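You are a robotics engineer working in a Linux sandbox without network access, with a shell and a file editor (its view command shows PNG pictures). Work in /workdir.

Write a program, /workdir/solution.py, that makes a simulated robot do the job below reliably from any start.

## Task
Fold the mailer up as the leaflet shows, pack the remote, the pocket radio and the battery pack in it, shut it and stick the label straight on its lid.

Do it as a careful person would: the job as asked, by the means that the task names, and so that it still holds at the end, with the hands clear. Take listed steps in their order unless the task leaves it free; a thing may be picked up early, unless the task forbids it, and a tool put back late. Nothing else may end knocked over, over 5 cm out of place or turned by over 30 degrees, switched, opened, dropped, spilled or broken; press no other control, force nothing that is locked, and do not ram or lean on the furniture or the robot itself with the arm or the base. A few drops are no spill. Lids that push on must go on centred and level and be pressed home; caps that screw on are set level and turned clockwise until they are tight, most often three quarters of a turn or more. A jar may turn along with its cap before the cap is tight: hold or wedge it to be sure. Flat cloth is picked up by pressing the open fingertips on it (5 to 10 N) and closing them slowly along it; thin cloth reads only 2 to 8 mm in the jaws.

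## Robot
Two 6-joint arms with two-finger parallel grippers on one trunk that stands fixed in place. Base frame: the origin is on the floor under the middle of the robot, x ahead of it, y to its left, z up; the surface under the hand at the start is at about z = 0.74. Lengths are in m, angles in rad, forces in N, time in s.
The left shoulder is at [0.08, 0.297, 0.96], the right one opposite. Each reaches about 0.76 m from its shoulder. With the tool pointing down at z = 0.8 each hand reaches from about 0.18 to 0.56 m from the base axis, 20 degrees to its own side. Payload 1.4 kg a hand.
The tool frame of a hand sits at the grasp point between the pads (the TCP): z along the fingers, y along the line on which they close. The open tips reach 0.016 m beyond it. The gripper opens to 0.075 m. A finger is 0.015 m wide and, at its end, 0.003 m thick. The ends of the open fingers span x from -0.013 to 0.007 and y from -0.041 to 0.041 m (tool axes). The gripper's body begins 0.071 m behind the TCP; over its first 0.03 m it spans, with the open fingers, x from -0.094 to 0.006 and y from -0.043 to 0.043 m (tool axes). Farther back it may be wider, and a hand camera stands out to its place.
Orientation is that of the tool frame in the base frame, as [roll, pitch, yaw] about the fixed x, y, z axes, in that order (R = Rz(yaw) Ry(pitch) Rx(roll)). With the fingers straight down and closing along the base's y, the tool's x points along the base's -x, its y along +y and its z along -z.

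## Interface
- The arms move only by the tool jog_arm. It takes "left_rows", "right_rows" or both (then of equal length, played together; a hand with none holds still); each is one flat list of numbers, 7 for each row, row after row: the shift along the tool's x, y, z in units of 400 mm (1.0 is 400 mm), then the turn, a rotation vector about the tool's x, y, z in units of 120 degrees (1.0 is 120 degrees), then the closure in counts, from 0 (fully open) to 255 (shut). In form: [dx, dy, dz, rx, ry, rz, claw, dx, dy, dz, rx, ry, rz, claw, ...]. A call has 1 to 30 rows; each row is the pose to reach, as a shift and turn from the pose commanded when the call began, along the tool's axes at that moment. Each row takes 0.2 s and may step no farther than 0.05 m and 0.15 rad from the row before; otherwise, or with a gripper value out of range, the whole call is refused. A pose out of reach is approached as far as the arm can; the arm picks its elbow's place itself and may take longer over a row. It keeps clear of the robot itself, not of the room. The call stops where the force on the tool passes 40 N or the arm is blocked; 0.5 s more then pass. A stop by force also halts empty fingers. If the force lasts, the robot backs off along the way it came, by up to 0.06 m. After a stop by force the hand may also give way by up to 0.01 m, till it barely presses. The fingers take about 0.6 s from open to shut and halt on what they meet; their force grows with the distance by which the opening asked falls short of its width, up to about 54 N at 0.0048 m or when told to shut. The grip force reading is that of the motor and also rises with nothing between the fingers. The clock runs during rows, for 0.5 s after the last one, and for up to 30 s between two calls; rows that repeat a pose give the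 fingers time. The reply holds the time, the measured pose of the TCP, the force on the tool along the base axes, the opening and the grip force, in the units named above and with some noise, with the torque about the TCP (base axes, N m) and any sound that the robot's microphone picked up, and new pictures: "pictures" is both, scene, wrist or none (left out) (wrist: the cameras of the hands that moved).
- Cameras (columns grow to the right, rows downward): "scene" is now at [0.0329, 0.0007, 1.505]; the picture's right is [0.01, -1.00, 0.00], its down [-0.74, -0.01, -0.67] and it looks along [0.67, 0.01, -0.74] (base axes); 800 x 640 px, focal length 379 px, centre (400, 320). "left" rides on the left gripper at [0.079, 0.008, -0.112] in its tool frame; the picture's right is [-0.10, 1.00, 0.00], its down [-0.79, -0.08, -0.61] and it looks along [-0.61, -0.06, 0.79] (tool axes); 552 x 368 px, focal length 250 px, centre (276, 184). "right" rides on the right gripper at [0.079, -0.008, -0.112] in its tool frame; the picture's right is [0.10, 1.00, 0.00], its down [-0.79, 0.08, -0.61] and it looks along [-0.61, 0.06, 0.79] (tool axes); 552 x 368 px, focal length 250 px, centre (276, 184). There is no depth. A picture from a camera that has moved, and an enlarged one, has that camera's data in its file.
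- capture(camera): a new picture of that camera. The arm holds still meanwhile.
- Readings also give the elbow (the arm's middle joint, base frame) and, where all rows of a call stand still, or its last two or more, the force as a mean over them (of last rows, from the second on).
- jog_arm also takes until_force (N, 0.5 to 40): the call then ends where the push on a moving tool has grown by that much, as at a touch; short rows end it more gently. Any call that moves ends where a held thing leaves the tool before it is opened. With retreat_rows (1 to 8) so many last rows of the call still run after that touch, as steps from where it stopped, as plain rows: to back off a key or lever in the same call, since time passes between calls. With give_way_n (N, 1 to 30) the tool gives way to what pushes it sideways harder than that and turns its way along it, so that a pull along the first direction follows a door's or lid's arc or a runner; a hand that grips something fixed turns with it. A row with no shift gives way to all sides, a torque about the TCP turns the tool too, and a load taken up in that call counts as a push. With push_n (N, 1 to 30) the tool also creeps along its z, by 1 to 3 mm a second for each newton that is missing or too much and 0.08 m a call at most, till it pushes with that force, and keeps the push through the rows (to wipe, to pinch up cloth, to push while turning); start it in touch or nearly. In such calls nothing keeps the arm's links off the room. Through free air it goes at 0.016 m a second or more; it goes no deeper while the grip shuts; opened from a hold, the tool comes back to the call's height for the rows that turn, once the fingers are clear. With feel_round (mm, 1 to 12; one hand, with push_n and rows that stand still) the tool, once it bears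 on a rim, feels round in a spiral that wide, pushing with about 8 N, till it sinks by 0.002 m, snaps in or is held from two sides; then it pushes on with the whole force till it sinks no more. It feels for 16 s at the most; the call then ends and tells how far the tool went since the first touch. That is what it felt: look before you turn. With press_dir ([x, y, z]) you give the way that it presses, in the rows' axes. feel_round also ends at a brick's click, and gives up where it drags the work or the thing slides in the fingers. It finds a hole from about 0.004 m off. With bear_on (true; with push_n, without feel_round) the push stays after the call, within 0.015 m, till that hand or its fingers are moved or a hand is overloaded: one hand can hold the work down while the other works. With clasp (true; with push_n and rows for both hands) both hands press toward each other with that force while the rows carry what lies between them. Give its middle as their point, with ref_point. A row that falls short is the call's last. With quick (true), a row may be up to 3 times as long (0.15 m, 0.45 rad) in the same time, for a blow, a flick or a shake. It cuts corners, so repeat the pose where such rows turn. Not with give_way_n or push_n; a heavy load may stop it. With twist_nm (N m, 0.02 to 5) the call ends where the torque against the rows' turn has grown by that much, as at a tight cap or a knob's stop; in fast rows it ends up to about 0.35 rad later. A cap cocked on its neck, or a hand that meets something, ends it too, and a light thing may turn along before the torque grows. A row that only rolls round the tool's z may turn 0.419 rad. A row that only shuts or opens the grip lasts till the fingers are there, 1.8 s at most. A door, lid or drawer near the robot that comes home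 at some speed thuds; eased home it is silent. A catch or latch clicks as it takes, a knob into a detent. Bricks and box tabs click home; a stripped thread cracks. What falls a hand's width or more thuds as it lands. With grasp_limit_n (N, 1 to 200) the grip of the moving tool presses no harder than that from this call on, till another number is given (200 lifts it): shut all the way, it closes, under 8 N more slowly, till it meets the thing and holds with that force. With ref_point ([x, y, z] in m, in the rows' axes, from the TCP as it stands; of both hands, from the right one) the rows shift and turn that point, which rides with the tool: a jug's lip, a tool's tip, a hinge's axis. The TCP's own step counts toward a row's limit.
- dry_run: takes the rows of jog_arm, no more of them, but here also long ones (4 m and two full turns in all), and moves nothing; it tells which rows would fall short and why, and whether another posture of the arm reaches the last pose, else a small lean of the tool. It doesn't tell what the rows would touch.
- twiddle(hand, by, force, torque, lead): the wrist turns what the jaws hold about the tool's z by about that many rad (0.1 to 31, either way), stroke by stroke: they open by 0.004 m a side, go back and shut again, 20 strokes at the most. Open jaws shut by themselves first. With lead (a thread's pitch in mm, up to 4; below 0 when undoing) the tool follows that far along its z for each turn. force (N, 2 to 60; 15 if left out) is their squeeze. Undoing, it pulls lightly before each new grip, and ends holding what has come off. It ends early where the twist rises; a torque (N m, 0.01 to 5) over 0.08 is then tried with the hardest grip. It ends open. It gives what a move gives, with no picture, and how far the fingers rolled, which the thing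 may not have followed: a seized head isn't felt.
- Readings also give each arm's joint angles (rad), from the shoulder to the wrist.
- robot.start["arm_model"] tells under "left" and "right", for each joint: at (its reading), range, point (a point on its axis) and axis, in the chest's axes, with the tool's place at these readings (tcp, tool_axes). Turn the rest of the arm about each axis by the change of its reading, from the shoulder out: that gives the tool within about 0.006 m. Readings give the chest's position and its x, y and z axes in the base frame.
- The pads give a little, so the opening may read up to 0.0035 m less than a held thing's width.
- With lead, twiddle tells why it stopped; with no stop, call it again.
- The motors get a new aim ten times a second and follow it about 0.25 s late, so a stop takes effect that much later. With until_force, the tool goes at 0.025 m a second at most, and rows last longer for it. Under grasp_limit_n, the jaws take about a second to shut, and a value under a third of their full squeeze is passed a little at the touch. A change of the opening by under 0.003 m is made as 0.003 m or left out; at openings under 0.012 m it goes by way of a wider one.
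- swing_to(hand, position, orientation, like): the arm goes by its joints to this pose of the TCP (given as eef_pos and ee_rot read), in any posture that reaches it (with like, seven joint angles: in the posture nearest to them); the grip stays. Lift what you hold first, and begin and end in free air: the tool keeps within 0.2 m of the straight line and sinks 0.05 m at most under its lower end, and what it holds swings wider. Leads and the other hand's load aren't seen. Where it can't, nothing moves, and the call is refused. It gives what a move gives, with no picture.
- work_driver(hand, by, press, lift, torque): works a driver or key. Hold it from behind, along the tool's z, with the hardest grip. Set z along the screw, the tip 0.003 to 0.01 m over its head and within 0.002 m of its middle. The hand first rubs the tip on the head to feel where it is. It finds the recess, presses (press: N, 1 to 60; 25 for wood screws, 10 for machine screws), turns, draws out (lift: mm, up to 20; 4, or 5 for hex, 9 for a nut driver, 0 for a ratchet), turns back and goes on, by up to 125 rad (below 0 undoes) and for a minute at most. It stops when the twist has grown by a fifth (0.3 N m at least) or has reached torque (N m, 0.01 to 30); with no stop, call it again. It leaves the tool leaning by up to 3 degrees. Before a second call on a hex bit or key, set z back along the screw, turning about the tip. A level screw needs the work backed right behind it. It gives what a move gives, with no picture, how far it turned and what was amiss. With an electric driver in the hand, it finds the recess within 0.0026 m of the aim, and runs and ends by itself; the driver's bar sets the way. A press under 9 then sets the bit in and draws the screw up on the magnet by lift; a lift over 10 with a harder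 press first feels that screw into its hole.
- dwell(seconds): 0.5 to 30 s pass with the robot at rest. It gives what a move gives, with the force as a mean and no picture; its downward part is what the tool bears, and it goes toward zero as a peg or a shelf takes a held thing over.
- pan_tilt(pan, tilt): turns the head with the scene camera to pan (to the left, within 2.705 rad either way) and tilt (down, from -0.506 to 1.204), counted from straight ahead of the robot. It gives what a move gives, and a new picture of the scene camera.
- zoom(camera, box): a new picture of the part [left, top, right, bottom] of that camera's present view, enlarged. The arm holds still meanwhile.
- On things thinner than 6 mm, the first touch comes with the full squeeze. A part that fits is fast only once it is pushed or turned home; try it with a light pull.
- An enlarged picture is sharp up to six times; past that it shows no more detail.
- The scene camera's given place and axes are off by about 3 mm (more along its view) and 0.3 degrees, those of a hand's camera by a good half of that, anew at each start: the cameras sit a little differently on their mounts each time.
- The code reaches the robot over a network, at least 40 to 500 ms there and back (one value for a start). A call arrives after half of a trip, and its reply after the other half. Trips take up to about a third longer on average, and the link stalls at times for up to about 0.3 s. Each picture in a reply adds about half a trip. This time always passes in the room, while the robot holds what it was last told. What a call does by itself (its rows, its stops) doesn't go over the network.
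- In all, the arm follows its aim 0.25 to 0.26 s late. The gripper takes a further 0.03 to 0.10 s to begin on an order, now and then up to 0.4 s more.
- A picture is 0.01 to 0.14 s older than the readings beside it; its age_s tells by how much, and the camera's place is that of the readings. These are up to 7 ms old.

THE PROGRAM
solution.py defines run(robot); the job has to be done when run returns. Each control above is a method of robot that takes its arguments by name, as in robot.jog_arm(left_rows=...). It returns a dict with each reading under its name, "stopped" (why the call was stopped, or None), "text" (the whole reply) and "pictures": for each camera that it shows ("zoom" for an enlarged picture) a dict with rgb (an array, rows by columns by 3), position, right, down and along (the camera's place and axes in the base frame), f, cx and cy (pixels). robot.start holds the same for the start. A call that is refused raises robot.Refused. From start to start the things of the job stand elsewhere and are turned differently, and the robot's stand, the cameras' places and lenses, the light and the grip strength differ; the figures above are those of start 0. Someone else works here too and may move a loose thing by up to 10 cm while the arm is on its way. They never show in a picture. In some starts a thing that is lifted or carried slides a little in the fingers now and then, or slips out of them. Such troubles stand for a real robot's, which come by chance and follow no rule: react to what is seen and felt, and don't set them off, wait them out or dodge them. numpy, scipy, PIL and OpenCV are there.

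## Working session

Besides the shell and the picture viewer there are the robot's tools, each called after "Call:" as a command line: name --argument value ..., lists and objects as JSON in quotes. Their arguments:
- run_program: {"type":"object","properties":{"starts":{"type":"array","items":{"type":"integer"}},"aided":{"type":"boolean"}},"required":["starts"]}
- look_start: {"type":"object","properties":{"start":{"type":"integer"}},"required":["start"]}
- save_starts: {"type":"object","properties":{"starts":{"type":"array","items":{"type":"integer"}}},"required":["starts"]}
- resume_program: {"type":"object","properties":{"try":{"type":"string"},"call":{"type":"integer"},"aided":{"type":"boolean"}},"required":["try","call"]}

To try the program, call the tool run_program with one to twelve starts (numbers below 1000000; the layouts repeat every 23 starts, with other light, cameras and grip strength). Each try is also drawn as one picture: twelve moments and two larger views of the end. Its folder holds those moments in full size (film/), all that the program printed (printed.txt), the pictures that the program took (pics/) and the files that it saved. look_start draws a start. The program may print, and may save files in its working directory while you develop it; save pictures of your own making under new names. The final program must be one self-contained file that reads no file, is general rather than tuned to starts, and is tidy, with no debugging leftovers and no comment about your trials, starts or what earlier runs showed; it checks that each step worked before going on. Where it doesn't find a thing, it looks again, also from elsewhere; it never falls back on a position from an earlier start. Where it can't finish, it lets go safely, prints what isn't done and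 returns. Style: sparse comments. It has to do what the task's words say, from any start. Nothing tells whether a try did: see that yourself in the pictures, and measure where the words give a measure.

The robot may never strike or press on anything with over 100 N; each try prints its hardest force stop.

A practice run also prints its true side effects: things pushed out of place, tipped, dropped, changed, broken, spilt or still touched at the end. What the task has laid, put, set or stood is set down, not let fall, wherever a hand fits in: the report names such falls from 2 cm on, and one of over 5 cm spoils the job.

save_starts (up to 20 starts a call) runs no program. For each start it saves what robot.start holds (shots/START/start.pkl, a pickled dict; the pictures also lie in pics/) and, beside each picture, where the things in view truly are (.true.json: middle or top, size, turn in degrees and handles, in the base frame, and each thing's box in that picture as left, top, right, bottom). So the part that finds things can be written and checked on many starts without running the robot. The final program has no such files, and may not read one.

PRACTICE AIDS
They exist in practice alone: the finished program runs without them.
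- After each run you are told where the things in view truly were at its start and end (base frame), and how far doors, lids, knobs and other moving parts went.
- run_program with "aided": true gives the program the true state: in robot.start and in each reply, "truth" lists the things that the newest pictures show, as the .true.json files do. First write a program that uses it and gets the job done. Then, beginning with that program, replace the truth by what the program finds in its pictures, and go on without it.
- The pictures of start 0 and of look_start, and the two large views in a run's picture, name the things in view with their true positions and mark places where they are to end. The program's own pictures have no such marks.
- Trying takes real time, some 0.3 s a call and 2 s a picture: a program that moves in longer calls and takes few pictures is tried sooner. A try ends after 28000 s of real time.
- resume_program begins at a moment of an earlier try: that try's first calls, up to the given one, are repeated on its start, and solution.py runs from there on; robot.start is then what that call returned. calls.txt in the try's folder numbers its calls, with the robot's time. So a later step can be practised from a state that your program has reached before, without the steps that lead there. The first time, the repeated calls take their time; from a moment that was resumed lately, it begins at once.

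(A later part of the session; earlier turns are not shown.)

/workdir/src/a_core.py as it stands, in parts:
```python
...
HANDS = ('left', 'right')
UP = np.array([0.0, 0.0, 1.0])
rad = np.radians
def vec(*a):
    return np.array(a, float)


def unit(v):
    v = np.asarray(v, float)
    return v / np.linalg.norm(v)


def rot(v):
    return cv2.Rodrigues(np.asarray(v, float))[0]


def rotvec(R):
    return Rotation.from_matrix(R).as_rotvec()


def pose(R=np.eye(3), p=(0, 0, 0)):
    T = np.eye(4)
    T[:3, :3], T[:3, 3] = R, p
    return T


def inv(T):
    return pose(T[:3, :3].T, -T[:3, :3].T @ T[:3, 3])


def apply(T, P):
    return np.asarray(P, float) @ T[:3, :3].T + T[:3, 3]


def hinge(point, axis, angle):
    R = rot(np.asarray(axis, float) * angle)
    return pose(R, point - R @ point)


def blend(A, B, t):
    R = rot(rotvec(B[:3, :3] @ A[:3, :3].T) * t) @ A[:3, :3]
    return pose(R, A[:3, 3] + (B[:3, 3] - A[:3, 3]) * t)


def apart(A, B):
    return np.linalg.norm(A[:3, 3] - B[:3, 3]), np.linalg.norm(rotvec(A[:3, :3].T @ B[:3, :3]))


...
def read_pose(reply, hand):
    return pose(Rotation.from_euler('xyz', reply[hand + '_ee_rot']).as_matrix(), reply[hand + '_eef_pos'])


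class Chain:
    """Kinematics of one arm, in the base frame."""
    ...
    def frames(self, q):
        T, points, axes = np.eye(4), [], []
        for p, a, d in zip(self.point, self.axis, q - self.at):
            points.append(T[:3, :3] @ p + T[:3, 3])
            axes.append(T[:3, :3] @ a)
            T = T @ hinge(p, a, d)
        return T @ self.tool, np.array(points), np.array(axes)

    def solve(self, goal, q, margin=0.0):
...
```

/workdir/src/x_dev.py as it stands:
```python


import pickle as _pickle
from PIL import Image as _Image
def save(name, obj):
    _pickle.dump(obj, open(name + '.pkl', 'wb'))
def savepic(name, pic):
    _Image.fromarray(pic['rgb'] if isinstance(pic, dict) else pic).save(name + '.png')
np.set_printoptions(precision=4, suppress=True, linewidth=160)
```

```bash
cd /workdir; cat > src/b_model.py <<'EOF'


# ---------------------------------------------------------------- the mailer
CARD = 0.003


def mirrored(half):
    return half + [(-x, y) for x, y in half[::-1]]


def make_panels():
    """name: (parent, point on the crease, axis, outline), in the flat blank's frame (lid toward +y)."""
    notch = [(10 * np.cos(a), -128.5 + 10 * np.sin(a)) for a in rad([75, 45, 20, 0])]
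    round_ = [(65 + 22 * np.cos(a), 289 + 22 * np.sin(a)) for a in rad([0, 22, 45, 68, 90])]
    ear = [(100, 67), (156, 67), (159.3, 70.5), (159.3, 110), (133, 124), (100, 126.5)]
    table = {
        'base': (None, (0, 0), (1, 0), mirrored([(103.2, -64), (103.2, 64)])),
        'front': ('base', (0, -64), (-1, 0), mirrored(notch + [(100, -128.5), (100, -64)])),
        'back': ('base', (0, 64), (1, 0), mirrored([(100, 64), (100, 129)])),
        'lid': ('back', (0, 129), (1, 0), mirrored([(92.3, 129), (92.3, 253.3)])),
        'flap': ('lid', (0, 253.3), (1, 0), mirrored([(87, 253.3)] + round_))}
    for side, s in (('L', -1), ('R', 1)):
        for name, parent, x, outline in (
                ('fear', 'front', 100, [(x, -y) for x, y in ear[::-1]]),
                ('bear', 'back', 100, ear),
                ('wing', 'lid', 92.3, [(92.3, 130.5), (104, 133), (117, 141), (129, 154), (139, 169), (147, 184),
                                       (147, 225), (92.3, 245)]),
                ('outer', 'base', 103.2, [(103.2, -65), (168.2, -65), (168.2, 65), (103.2, 65)]),
                ('top', 'outer' + side, 168.2, [(168.2, -61), (175, -61), (175, 61), (168.2, 61)]),
                ('inner', 'top' + side, 175, [(175, -61), (237, -58), (237, 58), (175, 61)])):
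            table[name + side] = (parent, (s * x, 0), (0, -s), [(s * a, b) for a, b in outline[::s]])
    return {n: (p, vec(*c, 500 * CARD) / 1000, vec(*a, 0), np.array(o) / 1000) for n, (p, c, a, o) in table.items()}


PANELS = make_panels()


def panel_frames(B, angles):
    F = {}
    for name, (parent, point, axis, _) in PANELS.items():
        F[name] = B if parent is None else F[parent] @ hinge(point, axis, rad(angles.get(name, 0.0)))
    return F


def inside(poly, P):
    a, b = poly, np.roll(poly, -1, 0)
    x, y = P[:, :1], P[:, 1:2]
    with np.errstate(divide='ignore', invalid='ignore'):
        cross = ((a[:, 1] > y) != (b[:, 1] > y)) & (x < a[:, 0] + (y - a[:, 1]) * (b[:, 0] - a[:, 0]) / (b[:, 1] - a[:, 1]))
    return cross.sum(1) % 2 == 1


def make_rims(step=0.005):
    """Per panel: points along its outline, their outward normals, and whether the rim is a cut edge."""
    rims = {}
    for name, (_, _, _, poly) in PANELS.items():
        P, N = [], []
        for a, b in zip(poly, np.roll(poly, -1, 0)):
            n = max(1, int(np.linalg.norm(b - a) / step))
            P += [a + (b - a) * (i + 0.5) / n for i in range(n)]
            N += [unit([b[1] - a[1], a[0] - b[0]])] * n
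        P, N = np.array(P), np.array(N)
        cut = ~np.any([inside(o[3], P + 0.001 * N) for o in PANELS.values()], 0)
        rims[name] = (np.c_[P, np.zeros(len(P))], np.c_[N, np.zeros(len(P))], cut)
    return rims


RIMS = make_rims()


class View:
    """A picture and its camera."""

    def __init__(self, pic, T=None):
        self.rgb, self.f, self.c = pic['rgb'], pic['f'], vec(pic['cx'] - 0.5, pic['cy'] - 0.5)
        R = Rotation.from_matrix(np.array([pic['right'], pic['down'], pic['along']]).T).as_matrix()
        self.T = pose(R, pic['position']) if T is None else T
        self.h, self.w = self.rgb.shape[:2]

    def project(self, P, T=None):
        Q = apply(inv(self.T if T is None else T), P)
        return Q[..., :2] / np.maximum(Q[..., 2:], 0.01) * self.f + self.c

    def on_plane(self, uv, z):
        uv = np.asarray(uv, float)
        d = np.concatenate([(uv - self.c) / self.f, np.ones(uv.shape[:-1] + (1,))], -1) @ self.T[:3, :3].T
        return self.T[:3, 3] + d * (z - self.T[2, 3]) / d[..., 2:]

    def sample(self, image, uv):
        uv = uv.astype(np.float32)
        return cv2.remap(image, uv[..., 0], uv[..., 1], cv2.INTER_LINEAR, borderMode=cv2.BORDER_REPLICATE)
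EOF
cat > tmp/cal1.py <<'EOF'
exec(open('src/a_core.py').read()+open('src/b_model.py').read()+open('src/x_dev.py').read())
import pickle,sys
L=pickle.load(open('runs/003_start0/log.pkl','rb'))
st=pickle.load(open('shots/0/start.pkl','rb'))
B=pose(rot([0,0,rad(19.3)]),[0.492,0.056,0.74])
P=np.vstack([r[0][r[2]] for r in RIMS.values()]); N=np.vstack([r[1][r[2]] for r in RIMS.values()])
keep=~np.any([inside(o[3],P[:,:2]+0.006*N[:,:2]) for o in PANELS.values()],0)
P,N=P[keep],N[keep]
for sx in (-1,1):
  for sy in (-1,1):
    for y in (24,29,34,39,43):
        P=np.vstack([P,[sx*.0935,sy*y/1e3,0]]);N=np.vstack([N,[sx,0,0]])
Pw=apply(B,P+[0,0,CARD]);Nw=N@B[:3,:3].T
def fit(v):
    im=cv2.GaussianBlur(v.rgb.astype('f4'),(0,0),0.8)
    lum=im.sum(2); br=(im[...,0]-im[...,2])/(lum+20)
    dark=cv2.dilate(cv2.erode((lum<120).astype('u1'),np.ones((7,7))),np.ones((13,13))).astype('f4')
    T=v.T.copy()
    for rng_ in (30,20,12,8,5,3,3):
        uv=v.project(Pw,T); t=v.project(Pw+np.cross(UP,Nw)*1e-3,T)-uv
        n=np.c_[t[:,1],-t[:,0]]; n/=np.linalg.norm(n,axis=1)[:,None]+1e-9
        n*=np.sign(((v.project(Pw+Nw*1e-3,T)-uv)*n).sum(1))[:,None]
        facing=((T[:3,3]-Pw)*Nw).sum(1)>0
        Pe=Pw-np.outer(facing*CARD*0.5,UP); uv=v.project(Pe,T)
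        s=np.arange(-rng_,rng_+.1,0.5)
        U=uv[:,None]+n[:,None]*s[None,:,None]
        g=v.sample(br,U-n[:,None])-v.sample(br,U+n[:,None]); g*=v.sample(dark,U)<0.1
        k=g.argmax(1); ok=(g.max(1)>0.06)&(uv>4).all(1)&(uv<[v.w-4,v.h-4]).all(1)&(v.sample(dark,uv[:,None])[:,0]<.1)
        tgt=uv+n*s[k][:,None]
        def f(x):
            T2=T@pose(rot(x[:3]),x[3:])
            D=inv(v.T)@T2
            return np.r_[((v.project(Pe,T2)-tgt)*n).sum(1)[ok],D[:3,3]/0.02,rotvec(D[:3,:3])/0.2]
        r=least_squares(f,np.zeros(6),loss='cauchy',f_scale=max(0.7,rng_/6))
        T=T@pose(rot(r.x[:3]),r.x[3:])
    res=r.fun[:-6]
    return T,ok.sum(),np.median(abs(res)),(abs(res)<1).mean()
out=[];ims=[]
for r in L:
    h=r['hand']
    if h=='zoom' or not r.get('pictures'): continue
    v=View(r['pictures'][h]); T,n,m,fr=fit(v)
    M=read_pose(r,h); Tt=T@inv(v.T)@M
    print(h,n,'%.2f %.2f'%(m,fr),'dpos',((Tt[:3,3]-M[:3,3])*1e3).round(1),'drot tool',np.degrees(rotvec(M[:3,:3].T@Tt[:3,:3])).round(1),np.array(r[h+'_joint angles']))
    out.append((h,np.array(r[h+'_joint angles'])[Chain.JOINTS],M,Tt,n,fr,r[h+'_wrist_force']))
    im=v.rgb.copy()
    for u in v.project(Pw,T): cv2.circle(im,(int(round(u[0])),int(round(u[1]))),1,(255,0,0),-1)
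    ims.append(im)
pickle.dump(out,open('tmp/cal1.pkl','wb'))
savepic('tmp/v',np.vstack([np.hstack(ims[i:i+3]) for i in (0,3,14)]))
EOF
python3 tmp/cal1.py
```

```text
left 100 0.02 0.98 dpos [ 2.5 13.  -8.4] drot tool [ 2.   2.8 -0.9] [ 0.607  0.661  0.     1.716  0.297  1.161 -0.744]
left 164 0.04 0.99 dpos [ 0.5  4.6 -8.7] drot tool [-1.9  2.   1.6] [0.525 0.283 0.    2.03  0.365 1.937 0.923]
left 69 0.01 1.00 dpos [  2.5   5.6 -13.6] drot tool [-1.5  4.1 -0.7] [ 0.658  0.873  0.     0.983  0.808  1.285 -0.028]
left 122 0.10 0.88 dpos [ 0.7 10.7 -6.4] drot tool [ 0.6  3.7 -0.6] [ 0.586  0.541  0.     1.911  0.3    1.23  -0.278]
left 146 0.08 1.00 dpos [ 5.4 12.8 -7.6] drot tool [1.1 2.6 1.8] [ 0.833  0.548  0.     1.452  0.77   2.023 -0.3  ]
left 141 0.01 0.99 dpos [-0.1 10.2 -6.9] drot tool [-0.9  2.9  1.4] [0.667 0.682 0.    1.557 0.536 1.768 0.358]
left 179 0.48 0.94 dpos [-0.7  1.5 -6.4] drot tool [-1.1  2.7 -0.1] [0.267 0.22  0.    1.871 0.686 1.422 0.325]
left 139 0.04 1.00 dpos [ 3.8 13.8 -5.5] drot tool [0.8 2.9 1.5] [ 0.819  0.771  0.     1.307  0.838  1.934 -0.19 ]
left 211 0.04 0.92 dpos [ 1.5  1.4 -6.6] drot tool [-2.2  2.2 -0.6] [0.223 0.009 0.    2.274 0.438 1.26  0.785]
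left 162 0.06 0.99 dpos [ 3.4 13.  -7.3] drot tool [-2.2  1.9  1. ] [0.833 0.677 0.    1.405 0.794 1.824 0.894]
left 113 0.12 0.90 dpos [ 4.  15.7 -5.4] drot tool [0.8 3.3 0.7] [ 0.836  0.77   0.     1.429  0.656  1.656 -0.314]
left 213 0.43 0.95 dpos [ 0.3  3.9 -7.6] drot tool [ 2.   2.  -0.7] [ 0.291  0.112  0.     2.309  0.325  1.229 -0.831]
left 217 0.46 0.95 dpos [ 1.   6.2 -7.9] drot tool [ 2.4  1.6 -0.1] [ 0.407  0.175  0.     2.169  0.4    1.541 -0.934]
left 144 0.10 0.94 dpos [ 0.6  9.9 -8.5] drot tool [1.6 2.3 0.4] [ 0.597  0.665  0.     1.288  0.826  1.587 -0.552]
right 227 0.02 0.98 dpos [-0.7 10.1 -5. ] drot tool [-0.3 -3.6 -6.9] [0.6   0.728 0.    1.11  1.152 1.173 0.363]
right 155 0.03 0.99 dpos [-6.4  7.9  1.5] drot tool [-2.4 -2.4 -7. ] [0.597 0.77  0.    1.37  0.508 1.21  0.956]
right 160 0.01 0.99 dpos [ 1.1 18.3 -0. ] drot tool [ 2.3 -2.6 -6.5] [ 0.857  0.632  0.     1.169  1.005  1.283 -0.513]
right 184 0.03 1.00 dpos [-6.1 12.7  0.2] drot tool [-2.2 -2.7 -5.9] [0.698 0.817 0.    1.077 0.918 1.51  0.831]
right 192 0.03 0.90 dpos [-6.8 21.9  4.1] drot tool [ 2.8 -1.5 -3.7] [ 1.11   0.405  0.     1.754  0.634  2.04  -0.929]
right 282 0.02 0.97 dpos [-5.  19.7  7.3] drot tool [ 2.9 -1.7 -4.2] [ 0.864  0.44   0.     1.58   0.707  2.011 -0.869]
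right 247 0.05 0.96 dpos [ 2.3 16.4  1.6] drot tool [ 2.4 -2.8 -5.7] [ 0.717  0.4    0.     1.471  1.011  1.534 -0.494]
right 166 0.05 0.99 dpos [-2.4 13.2  4.5] drot tool [ 0.  -3.6 -5.1] [0.56  0.48  0.    1.665 0.621 1.763 0.099]
right 197 0.01 1.00 dpos [-2.6 12.3  4.3] drot tool [-0.2 -3.6 -5.5] [0.648 0.503 0.    1.587 0.593 1.644 0.23 ]
right 231 0.03 0.96 dpos [ 0.2 15.1  6.1] drot tool [ 2.9 -2.4 -5.9] [ 0.59   0.421  0.     1.642  0.607  1.52  -0.665]
right 190 0.05 0.99 dpos [-3.2 10.3 -0.9] drot tool [-1.3 -3.1 -6.7] [0.688 0.747 0.    1.318 0.785 1.26  0.625]
right 232 0.03 0.98 dpos [-0.9 12.8  0.3] drot tool [-0.8 -3.7 -5.9] [0.607 0.347 0.    1.883 0.656 1.414 0.354]
right 163 0.02 1.00 dpos [-1.8 14.2  5.2] drot tool [ 0.6 -3.  -4. ] [ 0.607  0.51   0.     1.398  0.967  1.983 -0.094]
right 201 0.02 0.99 dpos [-4.  14.5  0.3] drot tool [-1.8 -2.7 -4.7] [0.843 0.826 0.    0.857 1.185 1.731 0.703]
```

```bash
cd /workdir; sed -i 's/        tgt=uv+n\*s\[k\]\[:,None\]/        kk=np.clip(k,1,len(s)-2);i=np.arange(len(k));w=np.maximum(g-0.5*g.max(1)[:,None],0)*(abs(s[None]-s[k][:,None])<2.1)+1e-9;tgt=uv+n*((w*s).sum(1)\/w.sum(1))[:,None]/' tmp/cal1.py; python3 tmp/cal1.py | cut -c1-75 | head -8; cat > tmp/cal2.py <<'EOF'
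exec(open('src/a_core.py').read()+open('src/b_model.py').read()+open('src/x_dev.py').read())
import pickle,sys
st=pickle.load(open('shots/0/start.pkl','rb'))
out=pickle.load(open('tmp/cal1.pkl','rb'))
for h in HANDS:
    c=Chain(st,h); D=[o for o in out if o[0]==h and o[4]>90]
    print(h)
    # joint-space error per sample
    for o in D:
        q=o[1]; T0,p,a=c.frames(q)
        q1,_=c.solve(o[2],q); q2,_=c.solve(o[3],q)
        print('   q',q.round(2),'dq',np.degrees(q2-q1).round(2),'model err',np.round(apart(T0,o[2]),4))
    def grav(q):
        T,p,a=c.frames(q)
        ms=[(0.5*(p[1]+p[2]),1.2,1),(0.5*(p[2]+p[3]),1.0,2),(p[4],0.8,3),(apply(T,[-0.04,0,-0.1]),0.7,5)]
        return np.array([sum(m*9.81*np.cross(x-p[j],-UP)@a[j] for x,m,k in ms if k>=j) for j in range(6)])
    for name in ('off','off+sag','off+sag+cam','off+sag+cam+base'):
        def f(x):
            R=[]
            for o in D:
                q=o[1]; dq=x[:6]+(x[6:12]*grav(q) if 'sag' in name else 0)
                T=c.frames(q+dq)[0]@inv(c.frames(q)[0])@o[2]
                if 'cam' in name: T=T@pose(rot(x[12:15]),x[15:18])
                if 'base' in name: T=pose(rot([0,0,x[18]]),x[19:22])@T
                R+=list((T[:3,3]-o[3][:3,3])*1e3)+list(np.degrees(rotvec(T[:3,:3]@o[3][:3,:3].T))*3)
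            return np.r_[R,x[:12]*5,x[12:15]/0.003,x[15:18]/0.002,x[18]/0.005,x[19:22]/0.001]
        r=least_squares(f,np.zeros(22)); R=r.fun[:6*len(D)].reshape(-1,6)
        print(name,'rms mm',R[:,:3].std(0).round(2),'deg',(R[:,3:].std(0)/3).round(2),'off',np.degrees(r.x[:6]).round(2),'sag',np.degrees(r.x[6:12]).round(2),(r.x[15:22]*1e3).round(1))
    print(R.round(1))
EOF
python3 tmp/cal2.py
```

```text
left 100 0.11 0.96 dpos [ 2.5 12.9 -8.4] drot tool [ 2.   2.7 -0.9] [ 0.607
left 164 0.16 1.00 dpos [ 0.4  4.1 -8.6] drot tool [-2.   2.   1.5] [0.525 
left 68 0.15 1.00 dpos [  3.2   5.3 -13.7] drot tool [-1.5  4.3 -0.7] [ 0.6
left 122 0.20 0.88 dpos [ 0.6 10.8 -6.4] drot tool [ 0.6  3.6 -0.6] [ 0.586
left 146 0.16 1.00 dpos [ 5.1 12.9 -7.5] drot tool [1.1 2.5 1.7] [ 0.833  0
left 142 0.14 1.00 dpos [-0.2 10.2 -6.8] drot tool [-0.9  2.9  1.4] [0.667 
left 179 0.23 0.95 dpos [-0.6  1.9 -6.3] drot tool [-1.   2.7 -0.1] [0.267 
left 140 0.15 1.00 dpos [ 3.6 13.8 -5.4] drot tool [0.7 2.8 1.4] [ 0.819  0
left
   q [ 0.61  0.66  1.72  0.3   1.16 -0.74] dq [-1.42  2.2  -3.01  5.03 -0.19 -1.95] model err [0.0009 0.0035]
   q [0.52 0.28 2.03 0.36 1.94 0.92] dq [-0.74  2.45 -2.18  2.44 -0.64 -1.17] model err [0.0004 0.0014]
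   q [ 0.59  0.54  1.91  0.3   1.23 -0.28] dq [-1.11  2.22 -2.89  4.87  0.08 -1.82] model err [0.0002 0.001 ]
   q [ 0.83  0.55  1.45  0.77  2.02 -0.3 ] dq [-1.7   1.3  -0.71  1.69 -0.82 -2.2 ] model err [0.0004 0.0013]
   q [0.67 0.68 1.56 0.54 1.77 0.36] dq [-1.01  1.76 -1.92  3.06 -0.48 -1.77] model err [0.0006 0.0032]
   q [0.27 0.22 1.87 0.69 1.42 0.32] dq [-0.19  2.58 -2.28  2.68  0.03 -0.49] model err [0.0006 0.0022]
   q [ 0.82  0.77  1.31  0.84  1.93 -0.19] dq [-1.52  1.38 -1.19  2.37 -0.44 -1.93] model err [0.0002 0.0027]
   q [0.22 0.01 2.27 0.44 1.26 0.78] dq [-0.31  3.21 -2.54  2.61 -0.13 -0.67] model err [0.0003 0.0006]
   q [0.83 0.68 1.4  0.79 1.82 0.89] dq [-1.41  1.58 -1.31  2.39 -0.32 -1.66] model err [0.0006 0.0017]
   q [ 0.84  0.77  1.43  0.66  1.66 -0.31] dq [-1.53  1.54 -1.7   3.42 -0.06 -1.85] model err [0.0008 0.0013]
   q [ 0.29  0.11  2.31  0.32  1.23 -0.83] dq [-0.7   2.9  -2.25  2.6  -0.14 -0.98] model err [0.0005 0.0022]
   q [ 0.41  0.18  2.17  0.4   1.54 -0.93] dq [-1.16  2.52 -1.96  2.35 -0.53 -1.1 ] model err [0.0004 0.0012]
   q [ 0.6   0.66  1.29  0.83  1.59 -0.55] dq [-1.04  1.86 -1.74  2.7  -0.4  -1.4 ] model err [0.0009 0.0016]
off rms mm [0.91 3.33 1.86] deg [0.44 0.3  0.19] off [-1.15  2.06 -2.02  3.05 -0.35 -1.39] sag [0. 0. 0. 0. 0. 0.] [0. 0. 0. 0. 0. 0. 0.]
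off+sag rms mm [1.02 3.26 1.02] deg [0.5  0.28 0.2 ] off [-1.18  3.16 -1.03  4.33 -0.42 -1.41] sag [ 0.   -0.11 -0.21 -1.53 -0.71 -7.48] [0. 0. 0. 0. 0. 0. 0.]
off+sag+cam rms mm [0.92 2.79 1.21] deg [0.41 0.3  0.18] off [-1.25  2.66 -1.31  4.1  -0.38 -1.52] sag [-0.   -0.09 -0.25 -0.39  0.26 -4.24] [ 2.3 -1.2  3.6  0.   0.   0.   0. ]
off+sag+cam+base rms mm [0.85 1.86 0.63] deg [0.31 0.25 0.17] off [-1.88  0.33  0.33  3.41 -0.17 -0.88] sag [ 0.    0.01 -0.09 -0.65  1.03 -0.75] [  2.4  -1.    2.  -22.5   3.1   0.5   0.1]
[[ 0.4 -2.8 -0.9 -1.7 -1.3  0.3]
 [ 0.6  2.2 -0.1  0.8  0.3  0.6]
 [ 0.2 -1.3 -0.8 -2.1 -1.   0.8]
 [-0.4 -1.1  0.7  0.8  0.6  0.5]
 [ 1.2 -0.2 -0.8  0.   0.4  1.4]
 [-1.   2.4  0.4 -0.   0.3 -0.1]
 [-0.6 -0.8  0.   0.7  1.1  0.1]
 [-1.5  0.5  0.8  0.2 -0.9  0.4]
 [-0.7 -2.4  0.4  0.6  1.1 -0.3]
 [-0.6 -2.5 -1.  -0.9  0.7 -0.1]
 [-1.2  2.3  0.2  0.1 -0.2 -0. ]
 [-0.8  2.2  0.4  1.   0.4 -0.8]
 [ 1.3  1.1  0.7  0.6  0.8  0.3]]
right
   q [0.6  0.73 1.11 1.15 1.17 0.36] dq [ 1.83 -2.65  4.91 -6.74  1.21 -3.57] model err [0.0004 0.0024]
   q [0.6  0.77 1.37 0.51 1.21 0.96] dq [ 1.72 -2.48  4.57 -6.18  1.36 -4.2 ] model err [0.001  0.0022]
   q [ 0.86  0.63  1.17  1.    1.28 -0.51] dq [ 2.11 -0.93  2.19 -5.41  1.46 -3.43] model err [0.0005 0.0012]
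   q [0.7  0.82 1.08 0.92 1.51 0.83] dq [ 2.16 -2.09  3.96 -5.42  1.2  -3.72] model err [0.0003 0.0009]
   q [ 1.11  0.4   1.75  0.63  2.04 -0.93] dq [ 2.71  0.77 -0.92 -2.06  1.35 -2.49] model err [0.0003 0.0012]
   q [ 0.86  0.44  1.58  0.71  2.01 -0.87] dq [ 2.79 -0.47  0.56 -2.61  1.66 -2.98] model err [0.0006 0.0014]
   q [ 0.72  0.4   1.47  1.01  1.53 -0.49] dq [ 2.41 -1.19  1.88 -4.42  1.41 -3.3 ] model err [0.0004 0.0019]
   q [0.56 0.48 1.66 0.62 1.76 0.1 ] dq [ 2.46 -1.94  2.79 -4.16  1.23 -3.57] model err [0.0003 0.0011]
   q [0.65 0.5  1.59 0.59 1.64 0.23] dq [ 2.31 -1.66  2.53 -4.27  1.56 -3.81] model err [0.0006 0.0018]
   q [ 0.59  0.42  1.64  0.61  1.52 -0.66] dq [ 2.51 -1.78  2.69 -4.67  1.92 -3.63] model err [0.0003 0.0018]
   q [0.69 0.75 1.32 0.78 1.26 0.62] dq [ 1.92 -1.97  3.57 -5.62  1.33 -3.8 ] model err [0.0004 0.0014]
   q [0.61 0.35 1.88 0.66 1.41 0.35] dq [ 2.54 -1.68  2.37 -4.82  1.15 -2.87] model err [0.0003 0.0026]
   q [ 0.61  0.51  1.4   0.97  1.98 -0.09] dq [ 2.4  -1.46  1.68 -2.68  1.05 -2.83] model err [0.0006 0.0024]
   q [0.84 0.83 0.86 1.18 1.73 0.7 ] dq [ 1.98 -1.07  2.24 -4.14  0.91 -3.35] model err [0.0009 0.0027]
off rms mm [2.03 3.16 1.5 ] deg [0.35 0.49 0.21] off [ 2.19 -1.27  2.17 -4.35  1.24 -3.72] sag [0. 0. 0. 0. 0. 0.] [0. 0. 0. 0. 0. 0. 0.]
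off+sag rms mm [1.67 2.74 1.05] deg [0.6  0.33 0.25] off [ 2.18 -2.57  0.92 -4.67  1.19 -3.73] sag [0.   0.12 0.24 0.37 3.07 2.12] [0. 0. 0. 0. 0. 0. 0.]
off+sag+cam rms mm [1.69 2.04 1.16] deg [0.49 0.43 0.22] off [ 2.4  -1.25 -1.95 -4.73  1.33 -3.48] sag [ 0.    0.01  0.85 -0.72  1.52 -2.85] [-0.9 -2.1 -4.   0.   0.   0.   0. ]
off+sag+cam+base rms mm [1.21 1.22 1.04] deg [0.28 0.27 0.2 ] off [ 2.34 -0.21 -1.51 -4.45  0.89 -4.43] sag [-0.    0.    0.48 -0.28  1.34 -1.43] [ -0.4  -1.4  -3.3 -17.9  -3.1   3.8   0.1]
[[ 0.2  0.5  0.7 -1.3  1.3  0.9]
 [-0.5  2.  -1.4 -0.3  1.3 -0.1]
 [-1.7 -1.4  1.5 -1.   0.6  0.8]
 [ 1.1 -0.4  0.1  0.1  0.  -0.2]
 [-1.6 -1.9  1.9  1.5 -0.8  1.3]
 [ 0.  -0.5 -0.8  1.4 -0.1  0.3]
 [-0.  -0.5  0.3 -0.1  0.5  0.4]
 [ 2.2 -0.5 -0.3  0.4 -0.2 -0.6]
 [ 0.3  0.  -0.5  1.   0.4 -0.3]
 [ 0.7 -0.5 -0.5  0.7  1.2 -0. ]
 [-0.3  0.5 -0.5 -0.3  0.7  0.2]
 [ 1.4 -2.9 -0.  -1.1 -0.1  0.9]
 [ 2.4  1.  -1.9  0.6 -1.1  1.2]
 [-1.   0.9  1.3  0.5 -1.2  1.1]]
```

```bash
cd /workdir; cat > tmp/cal3.py <<'EOF'
exec(open('src/a_core.py').read()+open('src/b_model.py').read()+open('src/x_dev.py').read())
import pickle,sys,itertools
st=pickle.load(open('shots/0/start.pkl','rb'))
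out=pickle.load(open('tmp/cal1.pkl','rb'))
for h in HANDS:
    c=Chain(st,h); A=[o for o in out if o[0]==h]
    qs=[c.at]+[o[1] for o in A]
    Ts=[read_pose(st,h)]+[o[2] for o in A]
    D=[]
    for i,o in enumerate(A):
        qp,_=c.solve(blend(Ts[i],Ts[i+1],0.85),o[1]); qq,_=c.solve(Ts[i+1],o[1])
        if o[4]>90: D.append(o+(np.clip((qq-qp)/0.01,-1,1),))
    qm=np.mean([o[1] for o in D],0)
    def grav(q):
        T,p,a=c.frames(q)
        ms=[(0.5*(p[1]+p[2]),1.2,1),(0.5*(p[2]+p[3]),1.0,2),(p[4],0.8,3),(apply(T,[-0.04,0,-0.1]),0.7,5)]
        return np.array([sum(m*9.81*np.cross(x-p[j],-UP)@a[j] for x,m,k in ms if k>=j) for j in range(6)])
    G=[grav(o[1]) for o in D]; gm=np.mean(G,0); F0=[inv(c.frames(o[1])[0])@o[2] for o in D]
    print(h)
    for name in ('off','gain','back','gain back','gain back cam','back base cam','back base sag cam','gain back sag cam','gain back sag cam base'):
        def f(x):
            R=[]
            for o,g,f0 in zip(D,G,F0):
                q=o[1]; dq=x[:6]+(x[6:12]*(g-gm) if 'sag' in name else 0)+(x[24:30]*(q-qm) if 'gain' in name else 0)+(x[30:36]*o[-1] if 'back' in name else 0)
                T=c.frames(q+dq)[0]@f0
                if 'cam' in name: T=T@pose(rot(x[12:15]),x[15:18])
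                if 'base' in name: T=pose(rot(x[18:21]),x[21:24])@T
                R+=list((T[:3,3]-o[3][:3,3])*1e3)+list(np.degrees(rotvec(T[:3,:3]@o[3][:3,:3].T))*3)
            return np.r_[R,x[:12]*5,x[12:15]/0.006,x[15:18]/0.004,x[18:24]/0.02,x[24:]*5]
        r=least_squares(f,np.zeros(36)); R=r.fun[:6*len(D)].reshape(-1,6)
        print(name,'rms mm',R[:,:3].std(0).round(2),'deg',(R[:,3:].std(0)/3).round(2))
        if len(name)>12: print('    off',np.degrees(r.x[:6]).round(2),'sag',np.degrees(r.x[6:12]).round(2),'gain',np.degrees(r.x[24:30]).round(2),'back',np.degrees(r.x[30:]).round(2),'\n    cam',(r.x[12:18]*1e3).round(1),'base',(r.x[18:24]*1e3).round(1))
EOF
python3 tmp/cal3.py
```

```text
left
off rms mm [0.91 3.33 1.86] deg [0.44 0.3  0.19]
gain rms mm [0.68 1.56 0.84] deg [0.37 0.32 0.44]
back rms mm [1.17 2.43 1.58] deg [0.25 0.25 0.28]
gain back rms mm [0.8  1.39 0.72] deg [0.3  0.27 0.43]
gain back cam rms mm [0.65 1.2  0.62] deg [0.32 0.22 0.39]
    off [-1.1   2.1  -2.5   3.61 -0.12 -1.41] sag [-0. -0.  0. -0. -0. -0.] gain [-1.46 -1.84 -1.1  -1.27 -0.63 -0.09] back [-0.08 -0.03 -0.01 -0.26 -0.11  0.08] 
    cam [ 4.2 -1.1  0.1  1.4 -1.2  1.8] base [ 0. -0. -0.  0. -0. -0.]
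back base cam rms mm [0.7  0.74 0.56] deg [0.16 0.13 0.19]
    off [-0.03 -0.1   0.82  3.02 -0.63  0.26] sag [-0. -0.  0.  0.  0.  0.] gain [-0.  0. -0. -0.  0.  0.] back [-0.18  0.   -0.04 -0.1  -0.3   0.02] 
    cam [-0.8 -0.9 -0.   1.6 -0.7  1.3] base [  6.  -14.4  -8.   28.7   9.3  -5.5]
back base sag cam rms mm [0.61 0.63 0.37] deg [0.17 0.14 0.15]
    off [ 0.05 -0.35  1.51  2.88 -0.26  0.31] sag [ 0.    0.1   0.13 -0.31  1.55 -2.93] gain [-0. -0. -0.  0. -0. -0.] back [-0.16 -0.06 -0.05 -0.11 -0.2  -0.02] 
    cam [-0.7 -1.3  0.   1.6 -0.8  1.1] base [ -1.5 -15.3  -9.4  31.8   1.6  -4. ]
gain back sag cam rms mm [0.59 0.93 0.53] deg [0.28 0.23 0.36]
    off [-1.06  2.15 -2.37  3.45 -0.12 -1.37] sag [  0.     0.07  -0.45  -1.58  -6.95 -15.46] gain [-1.55 -2.66 -1.31 -1.49 -3.48 -0.17] back [-0.08  0.01 -0.03 -0.22 -0.1   0.06] 
    cam [ 3.7 -2.5  0.1  0.8 -0.8  1.1] base [ 0.  0. -0. -0.  0. -0.]
gain back sag cam base rms mm [0.39 0.32 0.3 ] deg [0.11 0.1  0.19]
    off [-0.25 -0.26  1.06  3.11 -0.17 -0.12] sag [-0.   -0.09  0.05 -1.05 -0.6  -4.48] gain [-0.43  0.4  -1.07 -1.88 -1.04  0.01] back [-0.11 -0.    0.01 -0.01 -0.11 -0.01] 
    cam [-0.7 -1.5  0.1  1.2 -0.7 -0.2] base [ -3.5 -12.1  -7.9  26.2  -2.2  -5.4]
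right
off rms mm [2.03 3.16 1.5 ] deg [0.35 0.49 0.21]
gain rms mm [2.03 2.22 0.99] deg [0.57 0.37 0.29]
back rms mm [1.59 3.05 1.52] deg [0.36 0.46 0.17]
gain back rms mm [1.74 2.08 0.98] deg [0.51 0.41 0.28]
gain back cam rms mm [1.59 1.95 1.01] deg [0.42 0.44 0.2 ]
    off [ 2.4  -1.07  2.73 -5.22  1.44 -3.43] sag [-0.  0.  0.  0.  0.  0.] gain [ 0.39 -0.2  -0.61 -0.62 -0.47  0.1 ] back [-0.12 -0.06 -0.13 -0.01 -0.06 -0.13] 
    cam [-3.5  1.3 -0.  -0.6 -1.6 -4. ] base [ 0.  0.  0. -0. -0.  0.]
back base cam rms mm [0.5  0.6  0.54] deg [0.1  0.16 0.12]
    off [ 0.14  0.54  0.03 -4.34 -0.13 -5.4 ] sag [-0.  0. -0. -0. -0.  0.] gain [-0.  0. -0. -0. -0. -0.] back [-0.09 -0.05 -0.02  0.03 -0.08 -0.09] 
    cam [ 2.   1.3  0.1  0.9 -1.3 -3.9] base [ -8.5  -4.4  -3.3 -11.3   0.6  -2.3]
back base sag cam rms mm [0.46 0.6  0.55] deg [0.08 0.1  0.12]
    off [ 0.11  0.17  0.33 -4.25 -0.08 -5.42] sag [-0.    0.05  0.26  0.    1.05 -1.1 ] gain [ 0. -0. -0.  0. -0. -0.] back [-0.08 -0.08 -0.02 -0.02 -0.08 -0.09] 
    cam [ 1.5  3.2  0.1  0.7 -1.5 -2.8] base [ -6.6  -5.4  -2.8 -10.    3.   -2.9]
gain back sag cam rms mm [1.62 1.84 0.98] deg [0.43 0.43 0.2 ]
    off [ 2.42 -1.08  2.75 -5.15  1.47 -3.41] sag [-0.   -0.82  1.49 -1.82 -6.5   2.44] gain [ 0.35  5.33 -0.42 -1.07 -3.25  0.13] back [-0.12 -0.07 -0.14 -0.09 -0.07 -0.15] 
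    cam [-3.8 -0.4 -0.  -0.9 -1.8 -3.9] base [ 0. -0. -0. -0.  0.  0.]
gain back sag cam base rms mm [0.31 0.52 0.53] deg [0.1  0.08 0.11]
    off [ 0.13  0.34  0.41 -4.52  0.04 -5.5 ] sag [ 0.   -0.31  0.54 -0.31 -3.32  0.93] gain [-0.34  1.91 -0.41 -0.2  -1.94  0.11] back [-0.07 -0.08 -0.   -0.05 -0.08 -0.11] 
    cam [ 1.3  1.9  0.   0.2 -1.2 -2.8] base [ -5.9  -2.9  -3.7 -13.1   3.4  -0.6]
```

```bash
cd /workdir; cat > tmp/cal4.py <<'EOF'
exec(open('src/a_core.py').read()+open('src/b_model.py').read()+open('src/x_dev.py').read())
import pickle,sys,itertools
st=pickle.load(open('shots/0/start.pkl','rb'))
L=pickle.load(open('runs/003_start0/log.pkl','rb'))
for h in HANDS:
    c=Chain(st,h);X=[];Y=[];Dr=[];prev=read_pose(st,h)
    for r in L:
        if r['hand']!=h: continue
        q=np.array(r[h+'_joint angles'])[Chain.JOINTS]
        q,_=c.solve(read_pose(r,h),q); qc,_=c.solve(r['cmd'],q); qp,_=c.solve(blend(prev,r['cmd'],0.8),q); prev=r['cmd']
        T,p,a=c.frames(q); J=np.vstack([np.cross(a,T[:3,3]-p).T,a.T])
        tau=J.T@np.r_[r[h+'_wrist_force'],r[h+'_ft_torque']]
        X.append(qc-q);Y.append(tau);Dr.append(qc-qp)
        if h=='left': print((X[-1]*1e3).round(1),tau.round(2),np.sign(Dr[-1]))
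    X,Y,Dr=map(np.array,(X,Y,Dr))
    for j in range(6):
        k=np.polyfit(X[:,j],Y[:,j],1); print(j,k,np.corrcoef(X[:,j],Y[:,j])[0,1],'lag',np.polyfit(np.sign(Dr[:,j]),X[:,j],1)*1e3,X[:,j].std()*1e3)
EOF
python3 tmp/cal4.py
```

```text
[ 3.1  3.3 -3.1  0.1 -3.3 -3.6] [ 0.6   0.37  1.9   1.39 -0.31  0.34] [ 1.  1. -1. -1. -1. -1.]
[-4.4 -0.1 -4.4 -0.4  2.5  6.6] [ 0.37  0.63  0.68  0.24 -0.22 -0.03] [-1. -1. -1.  1.  1.  1.]
[ 5.2  5.4  0.4 -0.3 -3.5 -4.2] [ 0.11 -0.76 -1.34 -1.04  0.02  0.07] [ 1.  1. -1.  1. -1. -1.]
[-1.1 -9.7 12.  -9.5 -2.4 -0.7] [-0.46 -0.29 -2.26 -1.56  0.31 -0.08] [-1. -1.  1. -1. -1. -1.]
[ 1.3  1.6  0.3 -1.5  6.5 -2.3] [-1.64  1.19  2.97  2.02  0.28  0.03] [ 1.  1. -1.  1.  1. -1.]
[-3.4  6.3  9.  -5.  -2.1  6.7] [ 0.65 -0.9  -1.67 -0.99 -0.15  0.04] [-1.  1.  1. -1. -1.  1.]
[-8.6  0.9  0.3  1.7 -6.4 -6.1] [ 0.43 -0.76 -0.97 -0.42 -0.23  0.18] [-1. -1.  1.  1. -1. -1.]
[ 0.   6.  11.4 -8.7  2.5 -2.4] [ 0.15 -0.79 -1.19 -0.71 -0.05  0.02] [ 1.  1. -1.  1.  1. -1.]
[ -2.4 -14.4  14.6  -9.5  -6.1   5.8] [-0.01 -0.31 -1.19 -0.72  0.04  0.04] [-1. -1.  1. -1. -1.  1.]
[-2.3  8.6 -6.2  4.8  2.7 -2.9] [-0.6   0.56  1.47  1.06  0.12 -0.14] [ 1.  1. -1.  1.  1. -1.]
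[ 0.4  5.5  2.1  3.9 -2.3 -8.3] [-0.21 -1.14 -0.51  0.12  0.16  0.  ] [ 1.  1.  1. -1. -1. -1.]
[-2.9 -1.  -0.8  9.4 -7.8 -8.1] [-0.04 -0.19 -0.93 -0.64  0.05 -0.01] [-1. -1.  1.  1. -1. -1.]
[ 3.2  1.3 -6.2  6.3  2.8  0.8] [-0.48  0.8   2.36  1.43  0.13  0.21] [ 1.  1. -1.  1.  1. -1.]
[ 2.3  4.9  6.4 -6.4  0.8  2.7] [0.05 1.3  3.1  2.38 0.03 0.17] [ 1.  1. -1.  1.  1.  1.]
[  1.3   8.7 -17.4   5.2   2.3   2.9] [ 0.36  0.52  1.62  0.79 -0.46  0.21] [-1.  1. -1.  1.  1. -1.]
[  2.6   8.4 -13.7   0.4   5.   -1.1] [-0.41  0.89  2.3   1.43  0.13 -0.13] [ 1.  1. -1. -1.  1.  1.]
[  0.5  -5.8  13.1 -16.1   0.9  -6.8] [ 0.1  -0.34 -0.67 -0.32 -0.1  -0.02] [ 1. -1.  1. -1.  1. -1.]
[ 0.5 -4.3  1.5 -4.1  0.3 -1.9] [-0.42  0.52  0.81  0.38  0.12  0.03] [0. 0. 0. 0. 0. 0.]
[-4.4 -6.4 -2.5  8.2 -6.5  0.5] [ 0.25 -0.17 -1.94 -1.22 -0.15 -0.02] [-1. -1. -1.  1. -1.  1.]
0 [-44.8106  -0.085 ] -0.280454381306345 lag [ 2.4201 -0.7297] 3.26641758535233
1 [16.7122  0.0427] 0.1455865622580202 lag [ 5.3752 -0.1181] 6.357783989336772
2 [-111.1742    0.3382] -0.5478162782490608 lag [5.1701 1.9776] 8.502018226285774
3 [30.0674  0.2234] 0.1754300775108629 lag [ 3.4114 -1.8604] 6.651257477749105
4 [10.1489 -0.0071] 0.20984598948609517 lag [ 3.6996 -0.739 ] 4.060164435169796
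5 [1.8777 0.049 ] 0.07029294614356565 lag [ 3.4711 -0.0764] 4.510462522121607
0 [47.1952 -0.1219] 0.33165629879755537 lag [3.1936 0.272 ] 4.430666972268805
1 [11.9268  0.0777] 0.10087694077635889 lag [ 7.1042 -0.6703] 8.346523293597714
2 [-115.3706   -0.4957] -0.4896168207908666 lag [ 4.2421 -2.9655] 8.874803410611882
3 [123.4401  -0.2476] 0.45710280113388574 lag [1.886  0.8551] 5.800657803789743
4 [-42.8969  -0.0314] -0.6751373511407183 lag [ 3.4977 -0.6296] 3.9659003585738684
5 [-10.2053  -0.0443] -0.3193778078832902 lag [ 4.1915 -0.0434] 5.363653303006918
```

```bash
cd /workdir; cat > tmp/e2.py <<'EOF'
def run(robot):
    log=[]
    cmd={h:read_pose(robot.start,h) for h in HANDS}
    def go(h,T,g=0,pic='none'):
        d,a=apart(cmd[h],T); n=int(max(d/0.04,a/0.13))+1
        while True:
            m=min(n,28)
            rows=[]
            for i in range(1,m+1):
                P=blend(cmd[h],T,i/n); D=inv(cmd[h])@P
                rows+=list(D[:3,3]/0.4)+list(rotvec(D[:3,:3])/rad(120))+[g]
            r=robot.jog_arm(**{h+'_rows':[float(x) for x in rows],'pictures':pic if m==n else 'none'})
            cmd[h]=P; n-=m
            if n==0: break
        return r
    h='left'
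    P=robot.start['pictures']['scene']
    r=go(h,cmd[h],0); z=robot.zoom(camera='left',box=[170,120,390,266]); savepic('w0',z['pictures']['zoom']); z['at']=r; log.append(z)
    X=vec(0.42,0.0,1.0); d=unit(X-P['position']); zt=vec(0,-1,0); 
    for k,(xt,g) in enumerate([(d,0),(d,255),(-np.cross(d,zt),255),(-np.cross(d,zt),0)]):
        xt=unit(xt-zt*(xt@zt))
        if k>=2 and xt[2]>0: xt=-xt
        R=np.array([xt,np.cross(zt,xt),zt]).T
        r=go(h,pose(R,X),g); r=robot.dwell(seconds=1)
        print(apart(read_pose(r,h),pose(R,X)),r['left_joint angles'])
        Y=read_pose(r,h)@[-0.01,0,-0.09,1]; v=Y[:3]-P['position']
        u=P['cx']+P['f']*v@P['right']/(v@P['along']); w=P['cy']+P['f']*v@P['down']/(v@P['along'])
        z=robot.zoom(camera='scene',box=[int(u-100),int(w-80),int(u+100),int(w+80)]); z['at']=r
        savepic(f'g{k}',z['pictures']['zoom']); log.append(z)
    save('log',log)
EOF
cat src/a_core.py src/x_dev.py tmp/e2.py > solution.py
```

```text
(no output)
```

Call:
run_program --starts '[0]'

```text
start 0: the program ran to its end; ended at 21 s after 14 calls; force stops 0; side effects: none; picture: runs/004_start0/film.png
truly, at the start (base frame, m): mailer middle [0.492, 0.056, 0.741], turned 19.0 degrees; remote middle [0.486, 0.502, 0.748], turned -87.0 degrees; mailer inside top [0.49, 0.06, 0.743], turned 19.0 degrees; pocket radio middle [0.659, 0.389, 0.749], turned 9.0 degrees; battery pack middle [0.619, 0.3, 0.748], turned -148.0 degrees; label middle [0.426, -0.313, 0.815], turned -71.0 degrees; label feeder middle [0.451, -0.304, 0.777], turned -71.0 degrees; mailer left lid wing middle [0.318, 0.199, 0.741], turned to 0.0 degrees (shut 90.0, open 0.0); mailer tuck flap middle [0.398, 0.322, 0.741], turned to -0.0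 degrees (shut 90.0, open 0.0); mailer lid middle [0.428, 0.236, 0.741], turned to 0.0 degrees (shut 90.0, open 0.0); mailer left back ear middle [0.339, 0.103, 0.741], turned to 0.0 degrees (shut 90.0, open 0.0); mailer back wall middle [0.46, 0.147, 0.741], turned to -0.0 degrees (shut 90.0, open 0.0); mailer right lid wing middle [0.537, 0.276, 0.741], turned to 0.0 degrees (shut 90.0, open 0.0); mailer left outer wall middle [0.364, 0.011, 0.741], turned to 0.0 degrees (shut 90.0, open 0.0); mailer left wall top middle [0.33, -0.001, 0.741], turned to 0.0 degrees (shut 90.0, open 0.0); mailer left inner wall middle [0.296, -0.013, 0.741], turned to 0.0 degrees (shut 90.0, open 0.0)
truly, at the end (base frame, m): mailer middle [0.492, 0.056, 0.741], turned 19.0 degrees; remote middle [0.486, 0.502, 0.748], turned -87.0 degrees; mailer inside top [0.49, 0.06, 0.743], turned 19.0 degrees; pocket radio middle [0.659, 0.389, 0.749], turned 9.0 degrees; battery pack middle [0.619, 0.3, 0.748], turned -148.0 degrees; label middle [0.426, -0.313, 0.815], turned -71.0 degrees; label feeder middle [0.451, -0.304, 0.777], turned -71.0 degrees; mailer left outer wall middle [0.364, 0.011, 0.741], turned to 0.0 degrees (shut 90.0, open 0.0); mailer left front ear middle [0.402, -0.077, 0.741], turned to -0.0 degrees (shut 90.0, open 0.0); mailer left wall top middle [0.33, -0.001, 0.741], turned to 0.0 degrees (shut 90.0, open 0.0); mailer front wall middle [0.524, -0.035, 0.741], turned to 0.0 degrees (shut 90.0, open 0.0); mailer left inner wall middle [0.296, -0.013, 0.741], turned to 0.0 degrees (shut 90.0, open 0.0); mailer left back ear middle [0.339, 0.103, 0.741], turned to 0.0 degrees (shut 90.0, open 0.0); mailer back wall middle [0.46, 0.147, 0.741], turned to -0.0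 degrees (shut 90.0, open 0.0); mailer right outer wall middle [0.62, 0.101, 0.741], turned to 0.0 degrees (shut 90.0, open 0.0); mailer right front ear middle [0.645, 0.009, 0.741], turned to -0.0 degrees (shut 90.0, open 0.0)
truly, parts that move: mailer left lid wing turns from 90 (shut) to 0 (open) degrees: 0 at the start, 0 to 0 on the way, 0 at the end; mailer tuck flap turns from 90 (shut) to 0 (open) degrees: -0 at the start, -0 to -0 on the way, -0 at the end; mailer lid turns from 90 (shut) to 0 (open) degrees: 0 at the start, 0 to 0 on the way, 0 at the end; mailer left back ear turns from 90 (shut) to 0 (open) degrees: 0 at the start, 0 to 0 on the way, 0 at the end; mailer back wall turns from 90 (shut) to 0 (open) degrees: -0 at the start, -0 to -0 on the way, -0 at the end; mailer right lid wing turns from 90 (shut) to 0 (open) degrees: 0 at the start, 0 to 0 on the way, 0 at the end; mailer left outer wall turns from 90 (shut) to 0 (open) degrees: 0 at the start, 0 to 0 on the way, 0 at the end; mailer left wall top turns from 90 (shut) to 0 (open) degrees: 0 at the start, 0 to 0 on the way, 0 at the end
(np.float64(0.002952964612046646), np.float64(0.009687727839618403)) [0.379, 0.316, 0.0, 2.26, -1.012, 0.389, -0.649]
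(np.float64(0.0016155494421404139), np.float64(0.006741596077733725)) [0.38, 0.321, 0.0, 2.26, -1.018, 0.386, -0.649]
(np.float64(0.001802775637732055), np.float64(0.006625486472963924)) [0.33, 0.511, 0.0, 2.004, -0.956, 0.333, 0.923]
(np.float64(0.0021118712081943077), np.float64(0.0059868752864087335)) [0.33, 0.517, 0.0, 1.998, -0.958, 0.325, 0.929]
```

```bash
cd /workdir; cat > tmp/g.py <<'EOF'
exec(open('src/a_core.py').read()+open('src/b_model.py').read()+open('src/x_dev.py').read())
import pickle
L=pickle.load(open('runs/004_start0/log.pkl','rb'))
st=pickle.load(open('shots/0/start.pkl','rb')); c=Chain(st,'left')
ims=[]
for z in L[1:]:
    r=z['at'];v=View(z['pictures']['zoom'])
    q,_=c.solve(read_pose(r,'left'),np.array(r['left_joint angles'])[Chain.JOINTS])
    T=pose(rot([.006,-.0144,-.008]),[.0287,.0093,-.0055])@c.frames(q+rad([-0.03,-0.1,0.82,3.02,-0.63,0.26]))[0]
    d=T[:3,:3].T@unit(T[:3,3]-v.T[:3,3]); ax=1 if abs(d[0])>abs(d[1]) else 0
    zz,aa=np.meshgrid(np.arange(-0.23,0.035,1/3000),np.arange(-0.11,0.11,1/3000))
    P=np.zeros(zz.shape+(3,));P[...,2]=zz;P[...,ax]=aa
    im=v.sample(v.rgb,v.project(apply(T,P))); im=(255*(im/255)**0.6).astype('u1')
    for k in np.arange(-0.22,0.03,0.02):
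        x=int((k+0.23)*3000); im[::4,x]=(255,255,0); cv2.putText(im,'%d'%round(k*1e3),(x-12,12),0,0.4,(255,0,0))
    for k in np.arange(-0.1,0.101,0.02):
        y=int((k+0.11)*3000); im[y,::4]=(255,255,0); cv2.putText(im,'xy'[ax]+'%d'%round(k*1e3),(0,y+4),0,0.4,(255,0,0))
    ims.append(im)
savepic('tmp/v',np.vstack([np.hstack(ims[:2]),np.hstack(ims[2:])]))
EOF
python3 tmp/g.py
```

```text
(no output)
```

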